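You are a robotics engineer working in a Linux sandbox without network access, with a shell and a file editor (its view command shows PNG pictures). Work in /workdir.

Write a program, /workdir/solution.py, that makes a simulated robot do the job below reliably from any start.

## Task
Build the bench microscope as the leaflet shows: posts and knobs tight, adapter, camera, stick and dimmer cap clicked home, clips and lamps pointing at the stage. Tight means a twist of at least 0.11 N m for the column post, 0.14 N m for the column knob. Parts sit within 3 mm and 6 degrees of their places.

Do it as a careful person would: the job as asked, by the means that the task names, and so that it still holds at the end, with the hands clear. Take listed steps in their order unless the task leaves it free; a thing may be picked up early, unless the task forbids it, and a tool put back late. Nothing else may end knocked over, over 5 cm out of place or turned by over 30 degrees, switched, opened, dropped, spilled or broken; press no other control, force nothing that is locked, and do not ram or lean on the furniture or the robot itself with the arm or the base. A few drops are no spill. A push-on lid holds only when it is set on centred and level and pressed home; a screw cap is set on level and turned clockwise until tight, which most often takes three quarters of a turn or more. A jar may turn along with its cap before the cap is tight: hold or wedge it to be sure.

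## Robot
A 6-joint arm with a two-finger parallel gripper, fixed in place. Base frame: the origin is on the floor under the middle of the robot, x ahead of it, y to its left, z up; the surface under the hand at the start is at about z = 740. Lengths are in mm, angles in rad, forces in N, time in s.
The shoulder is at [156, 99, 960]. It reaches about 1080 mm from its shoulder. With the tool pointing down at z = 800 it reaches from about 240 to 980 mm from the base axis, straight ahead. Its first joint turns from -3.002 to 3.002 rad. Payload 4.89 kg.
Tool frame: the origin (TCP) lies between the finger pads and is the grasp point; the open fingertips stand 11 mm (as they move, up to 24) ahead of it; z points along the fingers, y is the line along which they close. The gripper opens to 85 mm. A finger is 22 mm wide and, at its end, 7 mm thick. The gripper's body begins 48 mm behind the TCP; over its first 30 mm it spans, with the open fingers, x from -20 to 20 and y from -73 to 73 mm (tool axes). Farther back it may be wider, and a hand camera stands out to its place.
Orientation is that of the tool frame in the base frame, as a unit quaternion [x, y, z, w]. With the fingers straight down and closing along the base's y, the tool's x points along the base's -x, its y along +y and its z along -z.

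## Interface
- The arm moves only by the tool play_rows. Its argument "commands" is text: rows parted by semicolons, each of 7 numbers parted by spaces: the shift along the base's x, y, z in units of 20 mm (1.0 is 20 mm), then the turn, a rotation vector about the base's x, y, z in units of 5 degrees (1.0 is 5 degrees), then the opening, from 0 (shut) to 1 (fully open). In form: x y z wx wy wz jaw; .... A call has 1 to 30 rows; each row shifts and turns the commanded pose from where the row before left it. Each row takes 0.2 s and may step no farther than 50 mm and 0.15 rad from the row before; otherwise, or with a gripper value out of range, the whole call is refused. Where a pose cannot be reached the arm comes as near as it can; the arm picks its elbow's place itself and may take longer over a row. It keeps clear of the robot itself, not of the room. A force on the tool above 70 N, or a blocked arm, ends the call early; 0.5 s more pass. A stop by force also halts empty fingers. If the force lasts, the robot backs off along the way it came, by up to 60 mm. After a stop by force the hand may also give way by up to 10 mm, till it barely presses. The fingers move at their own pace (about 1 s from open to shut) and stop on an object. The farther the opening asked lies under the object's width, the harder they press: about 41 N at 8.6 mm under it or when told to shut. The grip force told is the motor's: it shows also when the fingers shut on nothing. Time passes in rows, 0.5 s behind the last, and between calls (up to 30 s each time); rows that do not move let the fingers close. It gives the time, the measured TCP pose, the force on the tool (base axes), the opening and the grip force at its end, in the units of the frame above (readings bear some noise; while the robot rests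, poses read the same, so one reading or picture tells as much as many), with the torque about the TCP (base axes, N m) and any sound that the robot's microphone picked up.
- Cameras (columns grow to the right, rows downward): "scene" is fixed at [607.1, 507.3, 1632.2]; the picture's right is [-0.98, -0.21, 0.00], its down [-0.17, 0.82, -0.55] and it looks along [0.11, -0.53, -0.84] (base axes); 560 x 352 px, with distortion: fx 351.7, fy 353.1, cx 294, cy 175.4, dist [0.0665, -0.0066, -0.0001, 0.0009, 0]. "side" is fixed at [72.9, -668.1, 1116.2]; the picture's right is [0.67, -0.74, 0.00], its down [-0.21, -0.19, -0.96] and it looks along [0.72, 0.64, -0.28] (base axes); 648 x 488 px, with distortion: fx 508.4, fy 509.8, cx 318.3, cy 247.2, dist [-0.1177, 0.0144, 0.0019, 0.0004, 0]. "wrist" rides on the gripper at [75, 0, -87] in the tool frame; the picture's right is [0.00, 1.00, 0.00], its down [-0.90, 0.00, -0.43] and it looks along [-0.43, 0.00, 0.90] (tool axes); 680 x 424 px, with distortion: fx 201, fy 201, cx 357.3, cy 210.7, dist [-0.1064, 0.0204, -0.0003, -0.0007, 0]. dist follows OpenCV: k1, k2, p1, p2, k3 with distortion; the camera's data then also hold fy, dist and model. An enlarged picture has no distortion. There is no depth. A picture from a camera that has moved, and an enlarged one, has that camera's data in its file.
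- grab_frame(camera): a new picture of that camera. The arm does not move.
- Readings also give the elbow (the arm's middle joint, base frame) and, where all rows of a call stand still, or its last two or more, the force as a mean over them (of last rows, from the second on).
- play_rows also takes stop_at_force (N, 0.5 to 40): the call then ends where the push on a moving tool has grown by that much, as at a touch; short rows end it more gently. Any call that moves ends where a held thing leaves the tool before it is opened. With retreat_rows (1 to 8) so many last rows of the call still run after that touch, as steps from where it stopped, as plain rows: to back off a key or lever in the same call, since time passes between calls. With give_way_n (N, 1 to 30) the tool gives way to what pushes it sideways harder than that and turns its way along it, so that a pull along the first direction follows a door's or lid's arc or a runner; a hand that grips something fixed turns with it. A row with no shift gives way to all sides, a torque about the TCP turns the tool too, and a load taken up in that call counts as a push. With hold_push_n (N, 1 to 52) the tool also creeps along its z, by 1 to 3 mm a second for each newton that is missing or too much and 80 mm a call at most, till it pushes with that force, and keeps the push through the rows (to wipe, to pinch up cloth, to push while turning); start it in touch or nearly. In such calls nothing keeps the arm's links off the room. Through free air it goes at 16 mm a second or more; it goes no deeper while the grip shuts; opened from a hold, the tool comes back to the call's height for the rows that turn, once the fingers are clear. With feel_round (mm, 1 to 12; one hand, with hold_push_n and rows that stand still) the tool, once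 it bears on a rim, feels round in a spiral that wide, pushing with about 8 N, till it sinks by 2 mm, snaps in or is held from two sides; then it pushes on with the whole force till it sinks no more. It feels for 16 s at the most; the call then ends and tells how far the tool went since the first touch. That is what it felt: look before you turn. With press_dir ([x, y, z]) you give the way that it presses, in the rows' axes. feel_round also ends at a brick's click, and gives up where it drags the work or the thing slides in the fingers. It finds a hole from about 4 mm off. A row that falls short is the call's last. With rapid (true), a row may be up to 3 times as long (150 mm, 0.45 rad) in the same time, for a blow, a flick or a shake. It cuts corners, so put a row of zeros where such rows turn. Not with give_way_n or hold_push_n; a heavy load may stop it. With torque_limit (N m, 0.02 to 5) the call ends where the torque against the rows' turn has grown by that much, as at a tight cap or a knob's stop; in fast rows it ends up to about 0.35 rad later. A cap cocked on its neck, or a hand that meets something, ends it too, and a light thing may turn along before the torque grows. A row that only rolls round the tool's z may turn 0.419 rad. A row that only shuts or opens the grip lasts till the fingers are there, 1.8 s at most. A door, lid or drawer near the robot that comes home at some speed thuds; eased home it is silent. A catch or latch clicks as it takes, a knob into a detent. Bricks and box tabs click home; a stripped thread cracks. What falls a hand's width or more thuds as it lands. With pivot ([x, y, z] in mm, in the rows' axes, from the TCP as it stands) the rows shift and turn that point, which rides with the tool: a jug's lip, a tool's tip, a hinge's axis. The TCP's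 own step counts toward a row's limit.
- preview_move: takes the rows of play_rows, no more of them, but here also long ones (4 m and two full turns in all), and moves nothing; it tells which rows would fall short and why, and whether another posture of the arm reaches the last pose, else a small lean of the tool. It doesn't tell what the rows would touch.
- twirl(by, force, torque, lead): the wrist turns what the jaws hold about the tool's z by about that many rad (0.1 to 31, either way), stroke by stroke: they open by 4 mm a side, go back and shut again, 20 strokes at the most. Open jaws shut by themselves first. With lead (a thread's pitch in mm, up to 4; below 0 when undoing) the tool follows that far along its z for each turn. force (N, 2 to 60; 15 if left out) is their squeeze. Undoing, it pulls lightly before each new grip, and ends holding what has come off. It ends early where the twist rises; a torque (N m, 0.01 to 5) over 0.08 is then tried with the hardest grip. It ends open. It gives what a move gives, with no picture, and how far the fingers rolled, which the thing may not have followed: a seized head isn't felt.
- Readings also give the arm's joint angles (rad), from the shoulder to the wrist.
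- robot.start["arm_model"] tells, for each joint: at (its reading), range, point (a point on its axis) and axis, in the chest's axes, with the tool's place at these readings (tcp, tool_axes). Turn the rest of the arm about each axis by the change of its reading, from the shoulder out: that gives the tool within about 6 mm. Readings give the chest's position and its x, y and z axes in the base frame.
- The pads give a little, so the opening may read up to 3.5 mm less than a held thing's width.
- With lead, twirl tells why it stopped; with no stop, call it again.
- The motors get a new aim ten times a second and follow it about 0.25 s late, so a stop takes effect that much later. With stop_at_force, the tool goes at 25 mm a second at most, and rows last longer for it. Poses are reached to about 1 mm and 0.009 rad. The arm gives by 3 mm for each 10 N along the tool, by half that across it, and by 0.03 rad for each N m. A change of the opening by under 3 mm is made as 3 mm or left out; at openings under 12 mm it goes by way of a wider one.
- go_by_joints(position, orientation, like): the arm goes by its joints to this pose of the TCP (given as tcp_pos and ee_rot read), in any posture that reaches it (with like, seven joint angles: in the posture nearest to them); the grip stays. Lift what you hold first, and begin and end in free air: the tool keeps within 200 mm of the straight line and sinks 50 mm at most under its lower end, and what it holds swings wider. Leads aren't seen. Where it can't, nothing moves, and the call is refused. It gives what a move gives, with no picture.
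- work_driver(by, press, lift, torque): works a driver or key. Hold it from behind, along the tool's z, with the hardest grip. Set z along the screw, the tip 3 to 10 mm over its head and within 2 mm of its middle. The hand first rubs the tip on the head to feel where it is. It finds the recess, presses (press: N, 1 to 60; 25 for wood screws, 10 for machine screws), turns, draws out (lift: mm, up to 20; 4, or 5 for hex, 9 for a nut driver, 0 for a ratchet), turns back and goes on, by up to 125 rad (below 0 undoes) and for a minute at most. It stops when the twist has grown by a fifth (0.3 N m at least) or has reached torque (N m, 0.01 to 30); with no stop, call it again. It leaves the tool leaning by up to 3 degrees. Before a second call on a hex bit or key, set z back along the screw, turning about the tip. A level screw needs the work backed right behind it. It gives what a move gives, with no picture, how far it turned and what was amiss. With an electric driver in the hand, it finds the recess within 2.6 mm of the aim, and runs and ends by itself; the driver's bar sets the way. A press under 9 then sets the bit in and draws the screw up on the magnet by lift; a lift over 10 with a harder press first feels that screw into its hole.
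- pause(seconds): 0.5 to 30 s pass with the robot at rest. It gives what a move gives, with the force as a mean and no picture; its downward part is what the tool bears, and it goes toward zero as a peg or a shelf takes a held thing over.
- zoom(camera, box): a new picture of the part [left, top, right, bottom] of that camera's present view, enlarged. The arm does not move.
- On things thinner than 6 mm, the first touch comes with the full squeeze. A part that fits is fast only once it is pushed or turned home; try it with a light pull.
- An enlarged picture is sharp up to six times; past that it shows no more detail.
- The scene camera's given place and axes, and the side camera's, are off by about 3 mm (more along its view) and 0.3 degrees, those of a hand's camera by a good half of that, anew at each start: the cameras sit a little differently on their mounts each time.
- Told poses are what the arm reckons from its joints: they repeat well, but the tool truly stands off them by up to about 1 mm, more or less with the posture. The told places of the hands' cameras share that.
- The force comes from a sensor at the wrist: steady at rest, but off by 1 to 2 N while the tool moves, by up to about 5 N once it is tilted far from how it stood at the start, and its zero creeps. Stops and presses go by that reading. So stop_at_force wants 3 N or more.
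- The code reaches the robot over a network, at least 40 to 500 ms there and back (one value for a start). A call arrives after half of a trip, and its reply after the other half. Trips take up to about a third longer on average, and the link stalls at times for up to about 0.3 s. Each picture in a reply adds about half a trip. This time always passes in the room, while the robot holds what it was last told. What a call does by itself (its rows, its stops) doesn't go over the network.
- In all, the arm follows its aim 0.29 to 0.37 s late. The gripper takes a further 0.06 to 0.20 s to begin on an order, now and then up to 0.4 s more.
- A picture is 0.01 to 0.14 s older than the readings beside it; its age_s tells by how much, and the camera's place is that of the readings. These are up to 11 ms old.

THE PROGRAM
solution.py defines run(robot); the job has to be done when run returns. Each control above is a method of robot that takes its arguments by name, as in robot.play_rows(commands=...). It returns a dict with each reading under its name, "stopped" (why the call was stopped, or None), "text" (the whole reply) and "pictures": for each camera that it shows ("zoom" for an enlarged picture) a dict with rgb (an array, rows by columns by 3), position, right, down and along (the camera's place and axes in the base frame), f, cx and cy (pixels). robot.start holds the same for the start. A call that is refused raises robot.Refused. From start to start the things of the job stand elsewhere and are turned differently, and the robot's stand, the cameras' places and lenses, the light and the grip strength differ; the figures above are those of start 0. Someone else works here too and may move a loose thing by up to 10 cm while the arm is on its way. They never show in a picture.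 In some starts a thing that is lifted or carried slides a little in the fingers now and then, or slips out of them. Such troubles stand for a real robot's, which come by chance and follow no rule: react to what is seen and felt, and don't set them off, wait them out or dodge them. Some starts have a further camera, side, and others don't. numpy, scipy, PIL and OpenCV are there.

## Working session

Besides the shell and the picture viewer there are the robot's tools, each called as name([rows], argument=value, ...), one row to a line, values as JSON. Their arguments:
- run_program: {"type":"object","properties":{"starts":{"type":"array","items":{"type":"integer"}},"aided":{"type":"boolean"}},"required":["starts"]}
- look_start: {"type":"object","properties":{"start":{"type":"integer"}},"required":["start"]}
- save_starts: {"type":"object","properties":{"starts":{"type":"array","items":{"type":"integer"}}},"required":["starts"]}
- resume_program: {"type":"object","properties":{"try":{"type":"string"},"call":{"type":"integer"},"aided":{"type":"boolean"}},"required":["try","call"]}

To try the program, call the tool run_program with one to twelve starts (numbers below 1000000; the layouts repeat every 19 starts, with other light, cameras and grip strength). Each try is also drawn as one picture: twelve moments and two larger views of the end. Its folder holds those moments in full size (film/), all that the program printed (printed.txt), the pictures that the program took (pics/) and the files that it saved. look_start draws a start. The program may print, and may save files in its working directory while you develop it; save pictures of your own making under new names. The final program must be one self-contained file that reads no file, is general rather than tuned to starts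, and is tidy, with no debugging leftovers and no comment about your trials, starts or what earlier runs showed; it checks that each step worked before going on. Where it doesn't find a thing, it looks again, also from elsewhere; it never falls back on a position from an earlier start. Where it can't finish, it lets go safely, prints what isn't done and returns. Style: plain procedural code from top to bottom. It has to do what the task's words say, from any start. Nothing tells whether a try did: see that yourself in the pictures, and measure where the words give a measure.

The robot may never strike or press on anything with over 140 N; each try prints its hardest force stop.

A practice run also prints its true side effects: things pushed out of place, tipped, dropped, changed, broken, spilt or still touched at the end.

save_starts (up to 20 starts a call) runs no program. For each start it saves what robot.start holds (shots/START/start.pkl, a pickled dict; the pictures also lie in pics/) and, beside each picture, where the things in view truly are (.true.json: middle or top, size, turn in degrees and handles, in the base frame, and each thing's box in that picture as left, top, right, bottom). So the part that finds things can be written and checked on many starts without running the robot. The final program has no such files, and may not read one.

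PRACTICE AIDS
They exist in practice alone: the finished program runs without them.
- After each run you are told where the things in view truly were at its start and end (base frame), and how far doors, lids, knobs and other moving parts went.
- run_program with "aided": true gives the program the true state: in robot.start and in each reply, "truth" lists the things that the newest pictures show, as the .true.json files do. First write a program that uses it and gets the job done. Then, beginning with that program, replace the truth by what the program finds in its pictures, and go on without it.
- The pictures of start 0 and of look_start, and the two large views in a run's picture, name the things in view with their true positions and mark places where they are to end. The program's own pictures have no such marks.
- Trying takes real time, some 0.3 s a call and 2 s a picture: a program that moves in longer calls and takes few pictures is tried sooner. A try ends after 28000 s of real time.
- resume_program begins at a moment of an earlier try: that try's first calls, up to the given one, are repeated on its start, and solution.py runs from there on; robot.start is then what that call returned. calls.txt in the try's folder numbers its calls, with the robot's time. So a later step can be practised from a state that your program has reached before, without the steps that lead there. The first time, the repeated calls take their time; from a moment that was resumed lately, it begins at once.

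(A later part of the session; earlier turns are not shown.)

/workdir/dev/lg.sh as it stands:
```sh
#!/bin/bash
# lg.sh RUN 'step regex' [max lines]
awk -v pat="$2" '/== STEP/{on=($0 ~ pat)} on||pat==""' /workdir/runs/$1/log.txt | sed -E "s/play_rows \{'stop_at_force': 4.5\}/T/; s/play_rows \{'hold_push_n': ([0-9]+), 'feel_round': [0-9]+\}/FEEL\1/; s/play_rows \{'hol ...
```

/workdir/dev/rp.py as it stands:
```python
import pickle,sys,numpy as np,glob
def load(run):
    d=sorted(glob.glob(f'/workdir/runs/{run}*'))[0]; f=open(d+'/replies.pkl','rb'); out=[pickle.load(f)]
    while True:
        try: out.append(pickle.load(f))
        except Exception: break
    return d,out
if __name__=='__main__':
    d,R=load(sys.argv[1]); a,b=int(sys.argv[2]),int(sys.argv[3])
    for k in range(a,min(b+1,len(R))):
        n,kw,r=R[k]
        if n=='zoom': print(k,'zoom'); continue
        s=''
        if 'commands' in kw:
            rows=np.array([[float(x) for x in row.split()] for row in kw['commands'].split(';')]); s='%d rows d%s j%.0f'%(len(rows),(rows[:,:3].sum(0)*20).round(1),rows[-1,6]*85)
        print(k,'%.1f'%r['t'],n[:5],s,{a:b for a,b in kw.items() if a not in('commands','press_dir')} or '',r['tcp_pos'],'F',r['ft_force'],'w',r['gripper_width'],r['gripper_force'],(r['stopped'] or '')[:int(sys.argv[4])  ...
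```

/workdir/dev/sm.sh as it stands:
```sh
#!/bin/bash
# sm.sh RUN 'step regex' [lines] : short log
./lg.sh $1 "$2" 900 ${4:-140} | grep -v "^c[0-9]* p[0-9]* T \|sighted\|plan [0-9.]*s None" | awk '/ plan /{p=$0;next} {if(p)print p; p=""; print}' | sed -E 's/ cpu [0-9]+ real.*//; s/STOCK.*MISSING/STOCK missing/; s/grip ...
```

```bash
cd /workdir/dev; ./sm.sh 036_start102 'STEP [23] ' 50 170; echo; ./sm.sh 036_start101 'STEP [23] ' 30 170;  echo; ./sm.sh 036_start105 'STEP [23] ' 30 170
```

```text
c134 p48 == STEP 2 stage clip
c140 p51 inspect True 0.67 (-144.1 269.8 -11.3 t90 y67) moved 1.1 
c140 p51 plan 0.3s cost 9.9 w6 lean 270 tilt 4/4 at [ 0. 21.4 -3.2] to (-56.6 -169.0 -11.5 t90 y-36)
c149 p52 PRINT stage clip: the fingers did not close on the stage clip
c200 p77 STOCK cpu 25 cap:0.77 plate:0.86 clip:0.52 clip:0.52 arm:0.65 monitor:0.63 light:0.59 lens:0.66 tube:0.70 tube:0.63 adapter:0.65 knob:0.59 knob:0.52 stick:0.58 r
c206 p80 inspect True 0.67 (7.3 305.4 -11.0 t91 y-153) moved 2.6 
c206 p80 plan 0.4s cost 9.2 w13 lean 90 tilt 4/4 at [ 0. 21.5 34. ] to (-56.6 -169.0 -11.5 t90 y-36)
c214 p81 picked w 12.3 q0.66 s1.00 [-0.3 -0.2 -0. ] err [0.5 0. 0.4]
c217 p82 grip ok w12.3 q0.62 [0.1 0.1 0.1] [ 0.4 0.1 -0.2]
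c221 p83 grip ok w12.3 q0.63 [ 0.3 -0.2 0.2] [ 0. -0.2 0.5]
c232 p86 inspect True 0.63 (-57.3 -170.5 -11.1 t90 y-36) moved 0.7 
c232 p86 plan 0.2s cost 12.7 w13 lean 330 tilt 60/30 at [ 0. 16.7 43.4] to (-18.0 -52.0 -10.0 t0 y90)
c241 p87 picked w 12.9 q0.64 s1.00 [-0.5 -0.1 -0. ] err [-0.9 0. -0.1]
c244 p88 grip SLIP w12.9 q0.58 [-0.1 0.8 0.6] [-3.5 1.6 0.1]
c249 p89 grip ok w12.9 q0.74 [-0.6 -0.3 -0.3] [ 0.1 0. -0.1]
c255 p90 sink True off [ 0.5 0.4 -0.5] F [-2.1 -1.3 0.3]
c262 p92 inspect True 0.72 (-17.4 -51.2 -10.1 t0 y90) moved 1.0 misfit 0.0 -0.1 0.0 -0.1
c262 p92 == STEP 3 stage clip
c268 p95 inspect True 0.67 (-142.9 268.7 -14.4 t81 y71) moved 1.3 
c268 p95 plan 0.3s cost 14.1 w6 lean 277 tilt 4/8 at [ 0. 22.9 -0.2] to (-63.2 -256.9 -11.5 t90 y44)
c277 p96 PRINT stage clip: the fingers did not close on the stage clip
c328 p121 STOCK cpu 20 cap:0.77 plate:0.86 clip:0.72 clip:0.51 arm:0.64 monitor:0.60 light:0.59 lens:0.68 tube:0.69 tube:0.66 adapter:0.69 knob:0.60 knob:0.53 stick:0.56 
c334 p124 inspect True 0.67 (-142.6 267.7 -14.3 t81 y75) moved 0.8 
c334 p124 plan 0.3s cost 15.1 w6 lean 300 tilt 21/30 at [ 0. 23. 7.6] to (-79.2 -232.9 -11.5 t90 y44)
c342 p125 picked w 6.0 q0.72 s1.00 [-0. -0. -0.1] err [ 0.4 0. -0.9]
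c345 p126 grip ok w6.0 q0.56 [0.1 0. 0.1] [-0.3 -0.2 0.2]
c349 p127 grip ok w6.0 q0.50 [-0.1 0. -0.1] [ 0.3 0. -0.3]
c360 p130 inspect True 0.64 (-79.5 -233.3 -11.0 t90 y44) moved 0.4 
c360 p130 plan 0.2s cost 13.2 w13 lean 322 tilt 53/38 at [-4.9 18.3 40.6] to (-18.0 52.0 -10.0 t0 y-90)
c368 p131 picked w 12.9 q0.65 s1.00 [ 0.2 -0.4 -0. ] err [-0. 0. 0.4]
c371 p132 grip ok w12.9 q0.67 [-0.1 -0.1 -0.1] [-0.2 0.1 0.1]
c376 p133 grip ok w12.9 q0.75 [-0.2 0.3 -0.2] [ 0.1 -0.3 -0.4]
c382 p134 sink True off [ 0.2 -0.3 0.2] F [ 0.5 -0.5 2.5]
c390 p136 inspect True 0.75 (-18.0 51.8 -9.8 t0 y-90) moved 0.3 misfit 0.0 0.2 0.0 -0.1

c148 p52 == STEP 2 stage clip
c154 p55 inspect True 0.71 (-33.4 366.0 -19.1 t90 y-90) moved 0.9 
c154 p55 plan 0.3s cost 7.5 w31 lean 120 tilt 10/34 at [ 6. 20.4 15.5] to (-70.5 -204.2 -11.5 t90 y-76)
c162 p56 picked w 30.7 q0.83 s1.00 [ 0.1 -0.6 -0. ] err [-0.3 0. -0.3]
c165 p57 grip ok w30.7 q0.74 [0.1 0.9 0.1] [ 0.7 -0.2 0.1]
c169 p58 grip ok w30.7 q0.78 [-0. 0.2 0. ] [ 0.3 -0.2 0. ]
c181 p61 inspect True 0.66 (-70.4 -203.0 -11.3 t90 y-76) moved 1.2 
c181 p61 plan 0.2s cost 14.5 w13 lean 330 tilt 61/30 at [-4.7 17.7 41.1] to (-18.0 -52.0 -10.0 t0 y90)
c190 p62 picked w 12.8 q0.67 s1.00 [-0.3 -0.9 0. ] err [-0.5 0. 0.7]
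c193 p63 grip ok w12.8 q0.75 [0. 0.1 0. ] [ 0.7 0.1 -1.1]
c197 p64 grip SLIP w12.8 q0.24 [-0.8 0.7 -2.2] [-3.3 -0.9 -4.4]
c200 p65 grip SLIP w12.8 q0.69 [-0. -0.2 -0. ] [0.2 0.4 0.7]
c204 p66 grip ok w12.8 q0.68 [-0.1 0.1 -0. ] [0.1 0.1 0.9]
c209 p67 PUSH9 [-37.3 -56.1 39.2] F [-2.1, -0.1, 9.3] w 12.8
c211 p67 play_rows {'stop_at_force': 7} [-35.9 -56.5 40.4] F [1.1, -1.1, 0.1] w 12.8
c214 p67 sink True off [-1.1 0.2 1.1] F [ 0.4 -1.5 0.1]
c221 p69 inspect True 0.77 (-17.7 -51.4 -9.7 t0 y86) moved 1.4 misfit 0.0 0.3 0.0 -3.6
c221 p69 == STEP 3 stage clip
c227 p72 inspect True 0.70 (-17.8 268.8 -11.1 t91 y-131) moved 0.2 
c227 p72 plan 0.3s cost 9.2 w13 lean 270 tilt 4/4 at [ 0. 21.5 34. ] to (-91.2 -176.9 -11.5 t90 y44)
c235 p73 PRINT stage clip: something is in the way of the fingers at the stage clip
c286 p98 STOCK cpu 13 cap:0.81 plate:0.92 clip:0.77 clip:0.55 arm:0.69 camera:0.59 monitor:0.65 light:0.63 lens:0.73 tube:0.77 tube:0.73 adapter:0.70 knob:0.67 knob:0.60 
c292 p101 inspect True 0.67 (-7.3 306.3 -14.2 t81 y-128) moved 0.9 
c292 p101 plan 0.3s cost 12.0 w13 lean 322 tilt 45/38 at [-4.6 17.3 41.5] to (-18.0 52.0 -10.0 t0 y-90)
c301 p102 picked w 12.8 q0.68 s1.00 [-0.6 -0.2 -0. ] err [-0.3 0. -0. ]
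c304 p103 grip ok w12.8 q0.77 [-0.1 0.5 -0.1] [-0.6 0.2 0.9]
c310 p104 grip ok w12.8 q0.79 [-0.3 0.2 -0.2] [-0.1 0.2 -0.5]
c316 p105 sink True off [-0.2 -0.2 0.4] F [-0.3 -1.1 2.7]
c324 p107 inspect True 0.76 (-17.8 52.3 -10.2 t0 y-87) moved 1.1 misfit 0.0 -0.2 0.0 3.1

c133 p48 == STEP 2 stage clip
c139 p51 inspect True 0.65 (-156.5 240.5 -24.8 t28 y118) moved 0.6 
c139 p51 plan 0.5s cost 3.6 w13 lean 352 tilt 21/8 at [-2.3 0. 42.3] to (-18.0 -52.0 -10.0 t0 y90)
c148 p52 picked w 12.9 q0.72 s1.00 [-0.8 0.4 -0. ] err [-0.3 0. -0. ]
c151 p53 grip ok w12.9 q0.82 [-0.1 0.1 -0.1] [-0.7 -0.5 -0.3]
c155 p54 grip ok w12.9 q0.78 [-0.2 -0.2 -0.1] [-0.1 0. -0.2]
c161 p55 sink True off [ 0.3 -0.7 0.7] F [-0.9 0.3 2.7]
c168 p57 inspect True 0.74 (-17.6 -52.6 -9.6 t0 y89) moved 0.8 misfit 0.0 0.4 0.0 -0.6
c168 p57 == STEP 3 stage clip
c174 p60 inspect True 0.71 (-75.1 310.5 -11.2 t90 y127) moved 1.0 
c174 p60 plan 0.3s cost 11.9 w0 lean 270 tilt 4/4 at [33.5 24.3 18.8] to (-1.2 254.7 -11.5 t90 y-56)
c183 p61 PRINT stage clip: the fingers did not close on the stage clip
c234 p86 STOCK cpu 14 cap:0.78 plate:0.91 clip:0.74 clip:0.60 arm:0.72 camera:0.57 monitor:0.68 light:0.66 lens:0.72 tube:0.82 tube:0.81 adapter:0.74 knob:0.75 knob:0.69 
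c240 p89 inspect True 0.72 (-73.7 310.9 -14.0 t81 y128) moved 0.7 
c240 p89 plan 0.2s cost 13.0 w0 lean 97 tilt 14/12 at [32.1 24.7 18.8] to (-1.2 254.7 -11.5 t90 y-56)
c248 p90 picked w 0.8 q0.74 s1.00 [-0.7 -0.2 0. ] err [-0.2 0. -0.3]
c251 p91 grip ok w0.8 q0.78 [-0.1 -0.4 0. ] [-0.1 -0.1 -0.5]
c256 p92 grip ok w0.8 q0.84 [0. 0.8 0. ] [ 0.3 -0.1 0.6]
c267 p95 inspect True 0.70 (-0.7 255.3 -11.1 t90 y-57) moved 0.8 
c267 p95 plan 0.3s cost 14.6 w13 lean 330 tilt 60/30 at [ 0. 16.7 43.4] to (-18.0 52.0 -10.0 t0 y75)
c275 p96 picked w 12.9 q0.71 s1.00 [-0.8 -0.8 -0. ] err [-0.5 0. 0.5]
c278 p97 grip ok w12.9 q0.67 [ 0.1 -0.2 0.1] [ 0.2 0.1 -0.5]
c282 p98 grip ok w12.9 q0.79 [-0.5 0.1 -0.3] [ 0.1 0.3 -0.3]
c288 p99 sink True off [-0.4 -0.2 -0.1] F [-0.7 0. 2.7]
c295 p101 inspect True 0.77 (-17.1 51.5 -9.8 t0 y74) moved 1.2 misfit 0.0 0.2 0.0 164.4
c295 p101 plan 0.5s cost 4.3 w13 lean 0 tilt 0/0 at [ 0. 0. 43.7] to (-17.1 51.5 -10.0 t0 y-90)
c303 p102 picked w 12.9 q0.82 s0.95 [-0.2 0.6 -0. ] err [-0.3 0. -0.5]
c306 p102 sink True off [-0.5 -0.2 -0. ] F [-0.7 0. 1.9]
c313 p104 inspect True 0.77 (-17.3 52.6 -9.5 t0 y-90) moved 1.1 misfit 0.0 0.5 0.0 0.5
```

```bash
cd /workdir/dev; export OMP_NUM_THREADS=1; ./lg.sh 036_start102 'STEP 2 ' 6 200; python rp.py 036_start102 141 151 | cut -c1-220;  ./lg.sh 036_start102 'STEP 3 ' 6 200; python rp.py 036_start102 271 279 | cut -c1-220; ./lg.sh 036_start105 'STEP 3 ' 6 200; python rp.py 036_start105 177 185 | cut -c1-220; python rp.py 036_start101 230 237 | cut -c1-220; grep -n -A14 "'stage clip'" 30_parts.py
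```

```text
c134 p48 == STEP 2 stage clip cpu 45 real 338 mem 266
c140 p51 inspect True 0.67 (-144.1 269.8 -11.3 t90 y67) moved 1.1 
c140 p51 plan 0.2s None
c140 p51 plan 0.1s None
c140 p51 plan 0.7s cost 11.2 w6 lean 270 open 12/12 tilt 4/4 at [ 0. 21.4 -3.2] to (9.7 -156.2 -11.5 t90 y64)
c140 p51 plan 0.5s cost 14.0 w13 lean 330 open 19/19 tilt 60/30 at [ 0. 16.7 43.4] to (-18.0 -52.0 -10.0 t0 y90)
141 237.8 play_ 8 rows d[ -94.1 -148.2  -13.9] j85  [472.4, 300.4, 880.4] F [0.2, -0.3, -0.1] w 84.9 0.0 
142 zoom
143 239.8 play_ 1 rows d[0. 0. 0.] j12  [472.4, 300.4, 880.3] F [0.1, -0.3, -0.2] w 12.3 0.1 
144 244.1 play_ 18 rows d[  0.2  -0.5 -78.4] j12 {'stop_at_force': 4.5} [472.6, 300.4, 801.3] F [-0.1, 0.4, 0.2] w 12.3 0.0 
145 245.2 play_ 2 rows d[-0.  -0.3 -7.5] j12 {'stop_at_force': 4.5} [473.2, 299.5, 793.7] F [-0.6, 0.0, 0.3] w 12.3 0.0 
146 246.3 play_ 2 rows d[-0.4  0.3 -8.8] j12 {'stop_at_force': 4.5} [472.2, 300.3, 785.5] F [-0.6, -0.3, 0.3] w 12.3 0.1 
147 247.8 play_ 4 rows d[ 0.  0. -8.] j12 {'stop_at_force': 4.5} [472.3, 300.4, 777.4] F [-0.3, -0.2, 0.0] w 12.3 0.1 
148 249.4 play_ 1 rows d[0. 0. 0.] j0  [472.4, 300.7, 778.4] F [-1.9, -0.1, 2.2] w 0.0 30.8 
149 250.7 play_ 1 rows d[0. 0. 0.] j12  [472.1, 300.5, 777.2] F [0.0, 0.0, 0.1] w 12.0 0.0 
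150 253.8 play_ 12 rows d[  0.    0.  114.4] j12  [472.2, 299.8, 891.3] F [0.0, 0.0, 0.1] w 12.0 0.0 
151 258.3 play_ 19 rows d[ -17.6 -650.6   62. ] j85  [455.1, -350.6, 952.6] F [-0.2, -0.3, -0.3] w 84.9 0.0 
c262 p92 == STEP 3 stage clip cpu 77 real 526 mem 312
c268 p95 inspect True 0.67 (-142.9 268.7 -14.4 t81 y71) moved 1.3 
c268 p95 plan 0.2s None
c268 p95 plan 0.2s None
c268 p95 plan 0.4s cost 14.8 w6 lean 300 open 42/24 tilt 21/30 at [ 0. 23. 7.6] to (-33.5 -143.5 -11.5 t90 y4)
c268 p95 plan 0.5s cost 15.2 w13 lean 322 open 19/19 tilt 53/38 at [-5.2 19.4 39.8] to (-18.0 52.0 -10.0 t0 y-90)
271 462.7 play_ 1 rows d[0. 0. 0.] j12  [473.6, 298.6, 881.3] F [-0.4, -0.7, -0.5] w 12.0 0.0 
272 467.0 play_ 18 rows d[ -0.7  -0.2 -79.6] j12 {'stop_at_force': 4.5} [474.1, 298.6, 801.3] F [0.0, -0.8, -0.2] w 12.0 0.0 
273 468.1 play_ 2 rows d[-0.7 -0.1 -7.6] j12 {'stop_at_force': 4.5} [473.2, 298.0, 793.5] F [-0.4, -1.2, 0.4] w 12.0 0.0 
274 469.4 play_ 3 rows d[ -0.2   0.2 -10.5] j12 {'stop_at_force': 4.5} [473.1, 298.1, 783.3] F [0.3, -1.1, -0.2] w 12.0 0.0 
275 470.9 play_ 4 rows d[ 0.  0. -8.] j12 {'stop_at_force': 4.5} [473.2, 298.0, 775.5] F [-0.6, -0.7, -0.3] w 12.0 0.0 
276 472.4 play_ 1 rows d[0. 0. 0.] j0  [472.7, 298.8, 778.0] F [-3.0, -0.2, 6.7] w 0.0 30.8 
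277 474.3 play_ 1 rows d[0. 0. 0.] j12  [472.7, 298.8, 778.4] F [0.2, -0.3, -0.1] w 12.0 0.0 
278 477.4 play_ 12 rows d[  0.    0.  116.4] j12  [472.3, 298.4, 892.0] F [-0.2, -0.5, -0.6] w 12.0 0.1 
279 482.1 play_ 20 rows d[  32.8 -660.7   72.9] j85  [505.3, -362.2, 965.1] F [0.2, -0.4, -0.2] w 84.9 0.0 
c168 p57 == STEP 3 stage clip cpu 46 real 427 mem 299
c174 p60 inspect True 0.71 (-75.1 310.5 -11.2 t90 y127) moved 1.0 
c174 p60 plan 0.2s None
c174 p60 plan 0.2s None
c174 p60 plan 0.7s cost 13.2 w0 lean 270 open 11/11 tilt 4/4 at [33.5 24.3 18.8] to (-79.4 -259.0 -11.5 t90 y144)
c174 p60 plan 0.6s cost 16.3 w13 lean 330 open 19/19 tilt 60/30 at [ 0. 16.7 43.4] to (-18.0 52.0 -10.0 t0 y75)
177 298.7 play_ 1 rows d[0. 0. 0.] j11  [638.4, 277.5, 877.9] F [-0.3, 0.5, 0.1] w 10.9 0.1 
178 302.8 play_ 17 rows d[  0.4   0.2 -75.6] j11 {'stop_at_force': 4.5} [638.9, 277.3, 803.3] F [-0.3, 0.0, -0.2] w 10.9 0.0 
179 304.1 play_ 3 rows d[-0.   0.2 -9. ] j11 {'stop_at_force': 4.5} [638.9, 277.6, 794.2] F [0.0, -0.7, 0.2] w 10.9 0.0 
180 305.2 play_ 2 rows d[-0.   0.1 -8.3] j11 {'stop_at_force': 4.5} [638.9, 277.5, 786.2] F [-0.4, -0.4, 0.4] w 10.9 0.1 
181 306.7 play_ 4 rows d[ 0.  0. -8.] j11 {'stop_at_force': 4.5} [638.9, 277.6, 778.2] F [-0.4, 0.3, 0.3] w 10.9 0.0 
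182 308.2 play_ 1 rows d[0. 0. 0.] j0  [638.9, 277.4, 779.7] F [-0.1, 0.3, 3.9] w 0.0 30.6 
183 309.9 play_ 1 rows d[0. 0. 0.] j11  [638.9, 277.7, 777.7] F [-0.2, 0.2, 0.1] w 10.9 0.0 
184 313.0 play_ 12 rows d[  0.    0.  113.4] j11  [638.7, 277.8, 891.3] F [-0.3, 0.0, -0.5] w 10.9 0.2 
185 318.1 play_ 22 rows d[ -46.9 -758.3   75.4] j85  [591.8, -480.5, 966.7] F [-0.3, -0.1, -0.3] w 84.8 0.0 
230 zoom
231 455.3 play_ 1 rows d[0. 0. 0.] j19  [724.7, 218.6, 880.5] F [-0.6, -0.9, -0.5] w 19.1 0.1 
232 459.8 play_ 18 rows d[  0.6   0.1 -78.7] j19 {'stop_at_force': 4.5} [725.2, 218.6, 800.9] F [1.1, -0.3, 0.2] w 19.1 0.0 
233 461.1 play_ 2 rows d[ 0.1  0.1 -7.1] j19 {'stop_at_force': 4.5} [725.3, 218.6, 794.1] F [0.5, -0.3, 1.0] w 19.1 0.1 
234 462.7 play_ 3 rows d[ 0.   0.1 -9.7] j19 {'stop_at_force': 4.5} [724.9, 218.8, 784.4] F [0.7, -1.3, -0.1] w 19.1 0.0 
235 464.5 play_ 4 rows d[ 0.  0. -8.] j19 {'stop_at_force': 4.5} [725.1, 218.5, 779.7] F [0.1, -1.5, 0.8] w 19.1 0.1 stopped in row 4: the force on
236 467.8 play_ 12 rows d[  0.    0.  111.5] j19  [725.0, 218.6, 891.1] F [0.5, -0.4, -1.1] w 19.1 0.0 
237 473.0 play_ 21 rows d[ -77.6 -666.4   98.1] j85  [647.4, -447.7, 989.2] F [0.4, 0.4, -0.4] w 85.3 0.0 
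170:        'stage clip': stage_clip(),
171-        'peg': kind_of([rod('grey', 16, 0, 10)], 0, 0, count=2),
172-        'stand': kind_of([block('grey', (-32, 32), (-22, 22), (0, 8))], 0, 180),
173-    }
174-    for name, kind in kinds.items():
175-        kind.name = name
176-    return kinds
177-
178-
179-@functools.lru_cache(64)
180-def gripper(width):
181-    """The hand at an opening, in the tool's frame: pads, fingers, links, body and camera."""
182-    inner, tip = width / 2, fingertip(width)
183-    solids = []
184-    for side in (-1, 1):
```

```bash
cd /workdir/dev; cat 20_solids.py 30_parts.py
```

```text
# ---------------------------------------------------------------- solids

def solid(stuff, corners):
    """A convex body of one colour."""
    hull = ConvexHull(corners)
    planes = hull.equations[np.unique(hull.equations.round(5), axis=0, return_index=True)[1]]
    return Record(stuff=stuff, hull=hull, planes=planes, corners=corners[hull.vertices], **bounds(corners))


def bounds(corners):
    middle = (corners.min(0) + corners.max(0)) / 2
    return dict(middle=middle, radius=np.linalg.norm(corners - middle, axis=1).max())


def lathe(stuff, profile, at=(0, 0, 0), lean=np.eye(3), sides=36):
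    """A body of revolution; the profile lists (diameter, height)."""
    a = np.arange(sides) * 2 * math.pi / sides
    rings = [np.stack([d / 2 * np.cos(a), d / 2 * np.sin(a), np.full(sides, z)], 1) for d, z in profile]
    return solid(stuff, np.vstack(rings) @ lean.T + at)


def rod(stuff, diameter, low, high, at=(0, 0, 0)):
    return lathe(stuff, [(diameter, low), (diameter, high)], at)


def disc(stuff, diameter, at, lean=np.eye(3)):
    """A hole or mark on a face, seen as a flat patch."""
    return lathe(stuff, [(diameter, -0.12), (diameter, 0.12)], at, lean)


def block(stuff, xs, ys, zs, rounding=0.0):
    """A box, its upright edges rounded."""
    arc = np.radians(np.linspace(0, 90, 5))
    plan = [(x + sx * rounding * (math.cos(t) - 1), y + sy * rounding * (math.sin(t) - 1))
            for x, sx in zip(sorted(xs), (-1, 1)) for y, sy in zip(sorted(ys), (-1, 1)) for t in arc]
    return solid(stuff, np.unique([(x, y, z) for x, y in plan for z in zs], axis=0).astype(float))


def depth_outside(solids, points):
    """For each point roughly its distance from the solids, negative inside."""
    depth = np.full(points.shape[:-1], np.inf)
    for s in solids:
        depth = np.minimum(depth, (points @ s.planes[:, :3].T + s.planes[:, 3]).max(-1))
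    return depth


def hidden(solids, points, eye, margin=-0.05):
    """Which points the solids, grown by the margin, hide from the eye."""
    result = np.zeros(len(points), bool)
    rays = eye - points
    way = unit(rays)
    for s in solids:
        to_middle = s.middle - points
        near = np.sum(to_middle ** 2, 1) - np.sum(to_middle * way, 1) ** 2 < (s.radius + abs(margin)) ** 2
        near &= ~result
        if near.any():
            gap = points[near] @ s.planes[:, :3].T + s.planes[:, 3] - margin
            speed = rays[near] @ s.planes[:, :3].T
            t = -gap / np.where(np.abs(speed) < 1e-9, 1e-9, speed)
            enter = np.where(speed <= -1e-9, t, 0).max(1)
            leave = np.where(speed > -1e-9, t, 1).min(1)
            result[near] = np.maximum(enter, 0) < np.minimum(leave, 1)
    return result


def edge_samples(body, spacing, random):
    """Rows of: a point on an edge, the edge's direction and the normals of its two faces."""
    hull = body.hull
    face, k = np.nonzero(hull.neighbors > np.arange(len(hull.neighbors))[:, None])
    left, right = hull.equations[face, :3], hull.equations[hull.neighbors[face, k], :3]
    a, b = hull.points[hull.simplices[face, (k + 1) % 3]], hull.points[hull.simplices[face, (k + 2) % 3]]
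    counts = (np.linalg.norm(b - a, axis=1) / spacing + random.random(len(a))).astype(int)
    counts[np.sum(left * right, 1) > 0.99999] = 0
    t = np.concatenate([(np.arange(n) + 0.5) / max(n, 1) for n in counts])[:, None]
    rows = np.repeat(np.hstack([a, b - a, left, right]), counts, 0)
    return np.hstack([rows[:, :3] + t * rows[:, 3:6], unit(rows[:, 3:6]), rows[:, 6:]])


def skin_samples(body, spacing, random):
    """Rows of: a point on the surface, its normal and the index of its colour."""
    triangles = body.hull.points[body.hull.simplices]
    areas = np.linalg.norm(np.cross(triangles[:, 1] - triangles[:, 0], triangles[:, 2] - triangles[:, 0]), axis=1) / 2
    faces = random.choice(len(areas), int(areas.sum() / spacing ** 2) + 2, p=areas / areas.sum())
    points = np.einsum('nk,nkc->nc', random.dirichlet(np.ones(3), len(faces)), triangles[faces])
    return np.column_stack([points, body.hull.equations[faces, :3], np.full(len(faces), STUFFS.index(body.stuff))])


def shape(solids):
    """Samples the edges and the skin of a set of solids."""
    corners = np.vstack([s.corners for s in solids])
    spacing = math.sqrt(bounds(corners)['radius']) / 6
    random = np.random.default_rng(0)
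    edges, skin = [], []
    for body in solids:
        others = [s for s in solids if s is not body]
        alike = [s for s in others if s.stuff == body.stuff]
        rows = edge_samples(body, spacing, random)
        point, left, right = rows[:, :3], rows[:, 6:9], rows[:, 9:]
        seam = np.minimum(depth_outside(alike, point + 0.3 * left - 0.15 * right),
                          depth_outside(alike, point + 0.3 * right - 0.15 * left)) < 0
        edges.append(rows[(depth_outside(others, point) > -0.05) & ~seam])
        rows = skin_samples(body, 2.2 * spacing, random)
        skin.append(rows[depth_outside(others, rows[:, :3]) > 0.01])
    edges, skin = np.vstack(edges), np.vstack(skin)
    return Record(solids=solids, edges=edges, skin=skin, crease=np.sum(edges[:, 6:9] * edges[:, 9:], 1) < 0.5,
                  points=np.vstack([edges[:, :3], skin[:, :3]]), corners=corners[ConvexHull(corners).vertices],
                  **bounds(corners))


def spread(index, count):
    return index[np.linspace(0, len(index) - 1, count).astype(int)] if len(index) else index


def outline(kind, eye, limit):
    """The edge samples that show from the eye, which is given in the part's frame."""
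    rays = eye - kind.edges[:, :3]
    left, right = np.sum(rays * kind.edges[:, 6:9], 1) > 0, np.sum(rays * kind.edges[:, 9:], 1) > 0
    return unhidden(kind, kind.edges[(left != right) | (kind.crease & left)], eye, limit)


def frontality(kind, eye):
    """For each skin sample, the cosine of the angle at which the eye sees it."""
    return np.sum(unit(eye - kind.skin[:, :3]) * kind.skin[:, 3:6], 1)


def facing(kind, eye, limit, least=0.4):
    """The skin samples that show from the eye."""
    return unhidden(kind, kind.skin[frontality(kind, eye) > least], eye, limit)


def unhidden(kind, samples, eye, limit):
    samples = spread(samples, min(len(samples), 2 * limit))
    samples = samples[~hidden(kind.solids, samples[:, :3], eye)]
    return spread(samples, min(len(samples), limit))


# ---------------------------------------------------------------- the parts

# Colours as multiples of the mat's colour: a pixel may be any of a stuff's tints, lit within its range.
COLOURS = {
    'mat': ([(1, 1, 1)], 0.5, 1.3),
    'table': ([(1.18, 1, 0.83)], 0.7, 1.7),
    'black': ([(1.03, 1, 1.06), (1.1, 1, 0.94)], 0.05, 0.78),
    'metal': ([(1.08, 1, 1.03), (1.14, 1, 0.9), (1, 1, 1)], 0.5, 2.6),
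    'grey': ([(1.04, 1, 1.045)], 0.55, 1.55),
    'cream': ([(1.1, 1, 0.94)], 0.7, 2.1),
    'orange': ([(1.82, 1, 0.49)], 0.5, 1.5),
    'red': ([(3.9, 1, 0.88), (3, 1, 0.88)], 0.17, 0.8),
    'green': ([(0.52, 1, 0.64)], 0.55, 1.7),
    'gold': ([(1.27, 1, 0.4), (1.45, 1, 0.5)], 0.5, 1.9),
    'blue': ([(0.53, 1, 1.93)], 0.28, 1.2),
    'sky': ([(0.63, 1, 1.48)], 0.7, 1.55),
    'screen': ([(0.8, 1, 1.28), (1.03, 1, 1.04)], 0.2, 0.6),
    'any': ([], 0, 0),
}
STUFFS = list(COLOURS)

TABLE_GUESS, BASE_OVER_MAT, BASE_OVER_TABLE = 740, 18, 26
STAGE, SHAFT = vec(-18, 0, 0), vec(-71.4, -62.1, 0)
STUDS = [vec(68, side * 30, 0) for side in (-1, 1)]
CLIP_HOLES = [vec(-18, side * 52, 0) for side in (-1, 1)]
LAMP_HOLES = [vec(30, side * 74, 0) for side in (-1, 1)]
ARM_RING, ARM_SLOT = vec(-86, 0, 0), vec(-24.6, 59.1, 20)


def barrel(diameter, low, high, at=(0, 0, 0), lean=np.eye(3), risk=0):
    """Where a round part can be pinched, from any side."""
    return Record(width=diameter, axes=turn(Z, np.arange(0, 360, 15)) @ Y @ lean.T, rolls=lean[:, 2], risk=risk,
                  touch=np.outer(np.arange(low + 0.5, high), lean[:, 2]) + at)


def flats(axis, width, corner, *sides, risk=0):
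    """Where a part can be pinched along one axis: on a rectangle halfway between its faces, or on a line that it may roll about."""
    touch = np.array([corner], float)
    for side in map(np.array, sides):
        count = math.ceil(np.linalg.norm(side) / len(sides))
        touch = (touch[:, None] + np.outer((np.arange(count) + 0.5) / count, side)).reshape(-1, 3)
    return Record(width=width, axes=np.array([axis, -axis]), touch=touch, rolls=unit(side) * (len(sides) == 1), risk=risk)


def ends(length, across, risk=3):
    """Where a round part can be pinched from end to end; across is the diameter of the smaller face."""
    return flats(Z, length, (-0.35 * across, -0.35 * across, length / 2), 0.7 * across * X, 0.7 * across * Y, risk=risk)


def kind_of(solids, key, period=360, grips=(), weight=None, rests=(), count=1, perch=0, reversible=False, holder=None):
    """A kind of thing, upright along its z.

    key is the index of its most telling solid and period the turn about z after which it looks
    the same (0 if it is round). weight is its centre of mass; rests are the directions, besides
    its -z, that may point down when it lies about. perch is the height of a stand that it may be on,
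    and holder the peg or socket that may be left on the mat where it has stood.
    """
    kind = shape(solids)
    kind.key, kind.period, kind.grips = solids[key], period, grips
    kind.weight = kind.middle if weight is None else vec(*weight)
    kind.rests = unit(np.array([-Z, *rests], float))
    kind.count, kind.perches, kind.reversible = count, sorted({0, perch}), reversible
    kind.holder, kind.sights, kind.pinches = holder and shape([holder]), {}, {}
    return kind


def base_plate():
    solids = [block('cream', (-94, 94), (-89, 89), (-12, 0)), lathe('metal', [(6, 0), (6, 9), (4, 10)], SHAFT)]
    solids += [lathe('metal', [(6, 0), (6, 10.5), (3, 12)], at) for at in STUDS]
    solids += [disc('black', 6.5, at) for at in CLIP_HOLES] + [disc('black', 12.5, at) for at in LAMP_HOLES]
    for end, way in ((-64, 1), (28.2, -1)):
        solids.append(block('black', (end, end + 3.5 * way), (-34.1, 34.1), (0, 2)))
        solids += [block('black', (end, end + 22 * way), (30.7 * side, 34.1 * side), (0, 2)) for side in (-1, 1)]
    return kind_of(solids, 0, perch=14)


def lens_arm():
    solids = [block('cream', (-62.5, -16), (-16, 16), (0, 20)), block('cream', (-17, 17), (-46, 46), (0, 20)),
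              rod('cream', 58, 0, 20, ARM_RING), block('cream', (-32, -16), (15, 75.7), (0, 20)),
              block('black', (-31.6, -17.6), (43.1, 75.1), (20, 34)),
              block('any', (-29, -20.2), (45.7, 72.5), (33.9, 34.1)), disc('any', 44.6, ARM_RING + 20 * Z)]
    solids += [disc('any', 16.8, (0, side * 30, 20)) for side in (-1, 1)]
    return kind_of(solids, 0, 360, [flats(Y, 32, (-58, 0, 0), 24 * X, 20 * Z), flats(X, 34, (0, -46, 0), 28 * Y, 20 * Z)],
                   (-29, 9, 10))


def side_lamp():
    lean = turn(Y, 110)
    solids = [lathe('black', [(10, -11.5), (16, -7.5), (16, 17)], 62 * Z, lean), rod('metal', 8, 28, 62),
              lathe('metal', [(18, 11), (18, 27.4), (8, 29.5)]), lathe('metal', [(10, 0), (12, 2), (12, 11)]),
              disc('any', 13, 62 * Z + 17 * lean[:, 2], lean)]
    grips = [barrel(16, -7.5, 16.5, 62 * Z, lean, risk=1), barrel(18, 11, 27, risk=1.5), barrel(8, 31, 52, risk=1.5),
             flats(Z, 72, (-6, -2, 36), 4 * X, 4 * Y, risk=4)]
    return kind_of(solids, 0, 360, grips, (1, 0, 34), [Y, -Y], count=2, perch=3)


def stage_clip():
    solids = [lathe('black', [(13, 19.2), (13, 30), (11, 31)]), block('metal', (-4, 35.5), (-4, 4), (18.4, 19.2)),
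              rod('metal', 10, 10, 18.4), lathe('metal', [(4, 0), (6, 1), (6, 10)])]
    rests = [(0.07, 1, 0), (0.07, -1, 0), (0.48, 0, -0.88), (0.37, 0, 0.93), Z, (-1, 0, -0.18),
             (0.06, 0.9, 0.4), (0.06, -0.9, 0.4), (0.2, 0.9, -0.35), (0.2, -0.9, -0.35)]
    grips = [barrel(13, 19.2, 30), barrel(10, 10, 18), barrel(6, 1, 10),
             ends(31, 5.5, 0), flats(Z, 0.8, (8, -4, 18.8), 27 * X, 8 * Y, risk=5)]
    return kind_of(solids, 0, 360, grips, (3, 0, 19), rests, count=2, perch=4)


def small_monitor():
    solids = [block('cream', (-5.7, 6), (-40, 40), (21.3, 77.3), 1), block('screen', (-6, -5), (-39, 39), (22.3, 76.8)),
              block('any', (-4, 4), (-13, 13), (0, 21.3))]
    solids += [disc('metal', 4.5, (-6, y, 27.8), turn(Y, 90)) for y in (-17, -5.7, 5.7, 17)]
    grips = [flats(X, 12, (0, -40, 21.3), 80 * Y, 56 * Z), flats(Y, 80, (-5, 0, 21.3), 10 * X, 56 * Z, risk=2),
             flats(Z, 77.3, (-4, -13, 38.65), 8 * X, 26 * Y, risk=2)]
    return kind_of(solids, 1, 360, grips, (0, 0, 48), [Y, -Y, X, -X], holder=block('grey', (-7, 7), (-16, 16), (0, 14)))


def cleaning_kit():
    """Caps, brush, bottles, blower and box, as they stand on the table beside the mat."""
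    near, far = 402, 474
    return kind_of([rod('any', 25, 0, 23, (-130, near + 1, 0)), rod('any', 28, 0, 14, (-66, near, 0)),
                    lathe('any', [(22, 0), (25, 88), (16, 99)], (0, near, 0)),
                    lathe('any', [(38, 0), (38, 70), (16, 102)], (-140, far, 0)),
                    lathe('any', [(26, 0), (44, 32), (50, 52), (44, 72), (5, 121)], (-66, far - 2, 0)),
                    lathe('any', [(32, 0), (32, 68), (26, 83)], (10, far, 0)),
                    block('any', (56, 97), (far - 13, far + 13), (0, 58))], 0)


def rack(width, length, bore, holes):
    return kind_of([block('grey', (-width / 2, width / 2), (-length / 2, length / 2), (0, 14))]
                   + [disc('black', bore, (0, y, 14)) for y in holes], 0)


def catalogue():
    kinds = {
        'mat': kind_of([block('mat', (-155, 155), (-350, 350), (-0.5, 0), 12)], 0, 180),
        'cleaning kit': cleaning_kit(),
        'base': base_plate(),
        'lens arm': lens_arm(),
        'stage plate': kind_of([block('sky', (-42, 42), (-30, 30), (0, 7.4), 3)], 0, 180,
                               [flats(Y, 60, (-39, 0, 0), 78 * X, 7.4 * Z)], perch=8, reversible=True),
        'camera': kind_of([block('red', (-25, 25), (-25, 25), (8.2, 35.2), 3.5), rod('any', 34, 0, 8.2),
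                           block('any', (-4.85, 4.85), (-8.6, 8.6), (35.2, 41.7))], 0, 180,
                          [flats(Y, 50, (-21, 0, 8.2), 42 * X, 27 * Z), flats(X, 50, (0, -21, 8.2), 42 * Y, 27 * Z)],
                          rests=[X, Y, (0.3, 0, 0.95), (0, 0.37, 0.93), (0.75, 0, -0.66), (0, 0.75, -0.66),
                                 (0.35, 0, -0.94), (0, 0.35, -0.94)]),
        'monitor': small_monitor(),
        'ring light': kind_of([rod('black', 58, 20, 32), rod('black', 44, 0, 20), rod('gold', 58.2, 23.7, 28.7),
                               disc('any', 33.2, 32 * Z), disc('any', 33.2, 0 * Z)], 0, 0,
                              [barrel(58, 20, 32), barrel(44, 0, 20), ends(32, 44)], (0, 0, 20), [Z, X, (0.94, 0, -0.33), (0.22, 0, -0.98)]),
        'zoom lens': kind_of([lathe('black', [(42, 46.4), (42, 74.3), (39, 75.8)]), lathe('black', [(28, 0), (32, 2), (32, 46.4)]),
                              lathe('black', [(23, 75.8), (23, 83), (20.4, 84.3)]), disc('any', 16, 84.3 * Z)], 0, 0,
                             [barrel(42, 47, 74), barrel(32, 2, 46)], (0, 0, 45), [(0.99, 0, -0.12), Z]),
        'spacer tube': kind_of([rod('black', 26, 0, 74), disc('any', 17, 74 * Z), disc('any', 17, 0 * Z)], 0, 0,
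                               [barrel(26, 0, 74), ends(74, 26)], rests=[X], count=2, reversible=True, holder=rod('grey', 16, 0, 10)),
        'adapter': kind_of([rod('gold', 34.2, 0, 15), lathe('gold', [(23, 15), (23, 20.8), (20, 22.3)]),
                            disc('any', 16, 22.3 * Z), disc('any', 23.6, 0 * Z)], 0, 0,
                           [barrel(34, 0, 15), barrel(23, 15, 21), ends(22.3, 20)], rests=[X, Z]),
        'dimmer cap': kind_of([lathe('orange', [(22, 0), (22, 15.3), (20, 16.3)]), disc('any', 6.6, 0 * Z)], 0, 0,
                              [barrel(22, 0, 15), ends(16.3, 20)], rests=[X, Z]),
        'column knob': kind_of([lathe('blue', [(28, 12), (28, 22.2), (25, 23.7)]), rod('blue', 20, 0, 12),
                                disc('any', 7, 0 * Z)], 0, 0, [barrel(28, 12, 22), barrel(20, 0, 12), ends(23.7, 20)], (0, 0, 14),
                               [X, Z, (0.95, 0, -0.31)], count=2),
        'stick': kind_of([block('green', (-4, 4), (-8.5, 8.5), (10, 36), 2.5), block('metal', (-2.25, 2.25), (-6, 6), (0, 10))],
                         0, 180, [flats(X, 8, (0, -6, 15), 12 * Y, 21 * Z), flats(Y, 17, (-2, 0, 15), 4 * X, 21 * Z), ends(36, 6)],
                         rests=[X, Y], holder=block('grey', (-4.5, 4.5), (-8.5, 8.5), (0, 8))),
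        'lamp rack': rack(30, 100, 12.5, (-30, 30)),
        'clip rack': rack(30, 80, 6.5, (-20, 25)),
        'side lamp': side_lamp(),
        'column post': kind_of([lathe('metal', [(16, 0), (16, 91.5), (13, 93)]), lathe('metal', [(6, 93), (6, 103.5), (3, 105)])],
                               0, 0, [barrel(16, 0, 91)], (0, 0, 47), [X], count=2, holder=rod('grey', 6, 0, 12)),
        'stage clip': stage_clip(),
        'peg': kind_of([rod('grey', 16, 0, 10)], 0, 0, count=2),
        'stand': kind_of([block('grey', (-32, 32), (-22, 22), (0, 8))], 0, 180),
    }
    for name, kind in kinds.items():
        kind.name = name
    return kinds


@functools.lru_cache(64)
def gripper(width):
    """The hand at an opening, in the tool's frame: pads, fingers, links, body and camera."""
    inner, tip = width / 2, fingertip(width)
    solids = []
    for side in (-1, 1):
        pad = [(x, side * y, z) for x, z in ((11, tip - 37.5), (11, tip - 3), (8, tip)) for y in (inner, inner + 7.3)]
        back = [(8, side * y, z) for y, z in ((inner + 7, tip - 38), (inner + 14, tip - 38), (inner + 14, tip - 11),
                                              (inner + 10, tip - 6.5), (inner + 7, tip - 6.5))]
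        link = [(x, side * y, z) for x, y, z in ((14, inner + 1, tip - 42), (12, inner + 15, tip - 37), (9, inner + 32, tip - 49),
                                                 (17, 55 + 0.22 * width, -70), (19.5, 45, -92), (19.5, 7, -75))]
        solids += [solid('black', np.array(part + [(-x, y, z) for x, y, z in part])) for part in (pad, back, link)]
    palm = [(sx * x, sy * y, z) for x, y, z in ((12, 18, -47), (19, 38, -72), (20, 42, -100)) for sx in (-1, 1) for sy in (-1, 1)]
    return solids + [solid('black', np.array(palm, float)), lathe('black', [(80, -96), (90, -200)], sides=8),
                     block('black', (-56, -30), (-16, 16), (-124, -83)), block('black', (37, 96), (-16, 16), (-127, -83))]


def fingertip(width):
    """How far the fingertips stand ahead of the tool's origin."""
    return math.sqrt(57.5 ** 2 - (width / 2 - 5.7) ** 2) - 33
```

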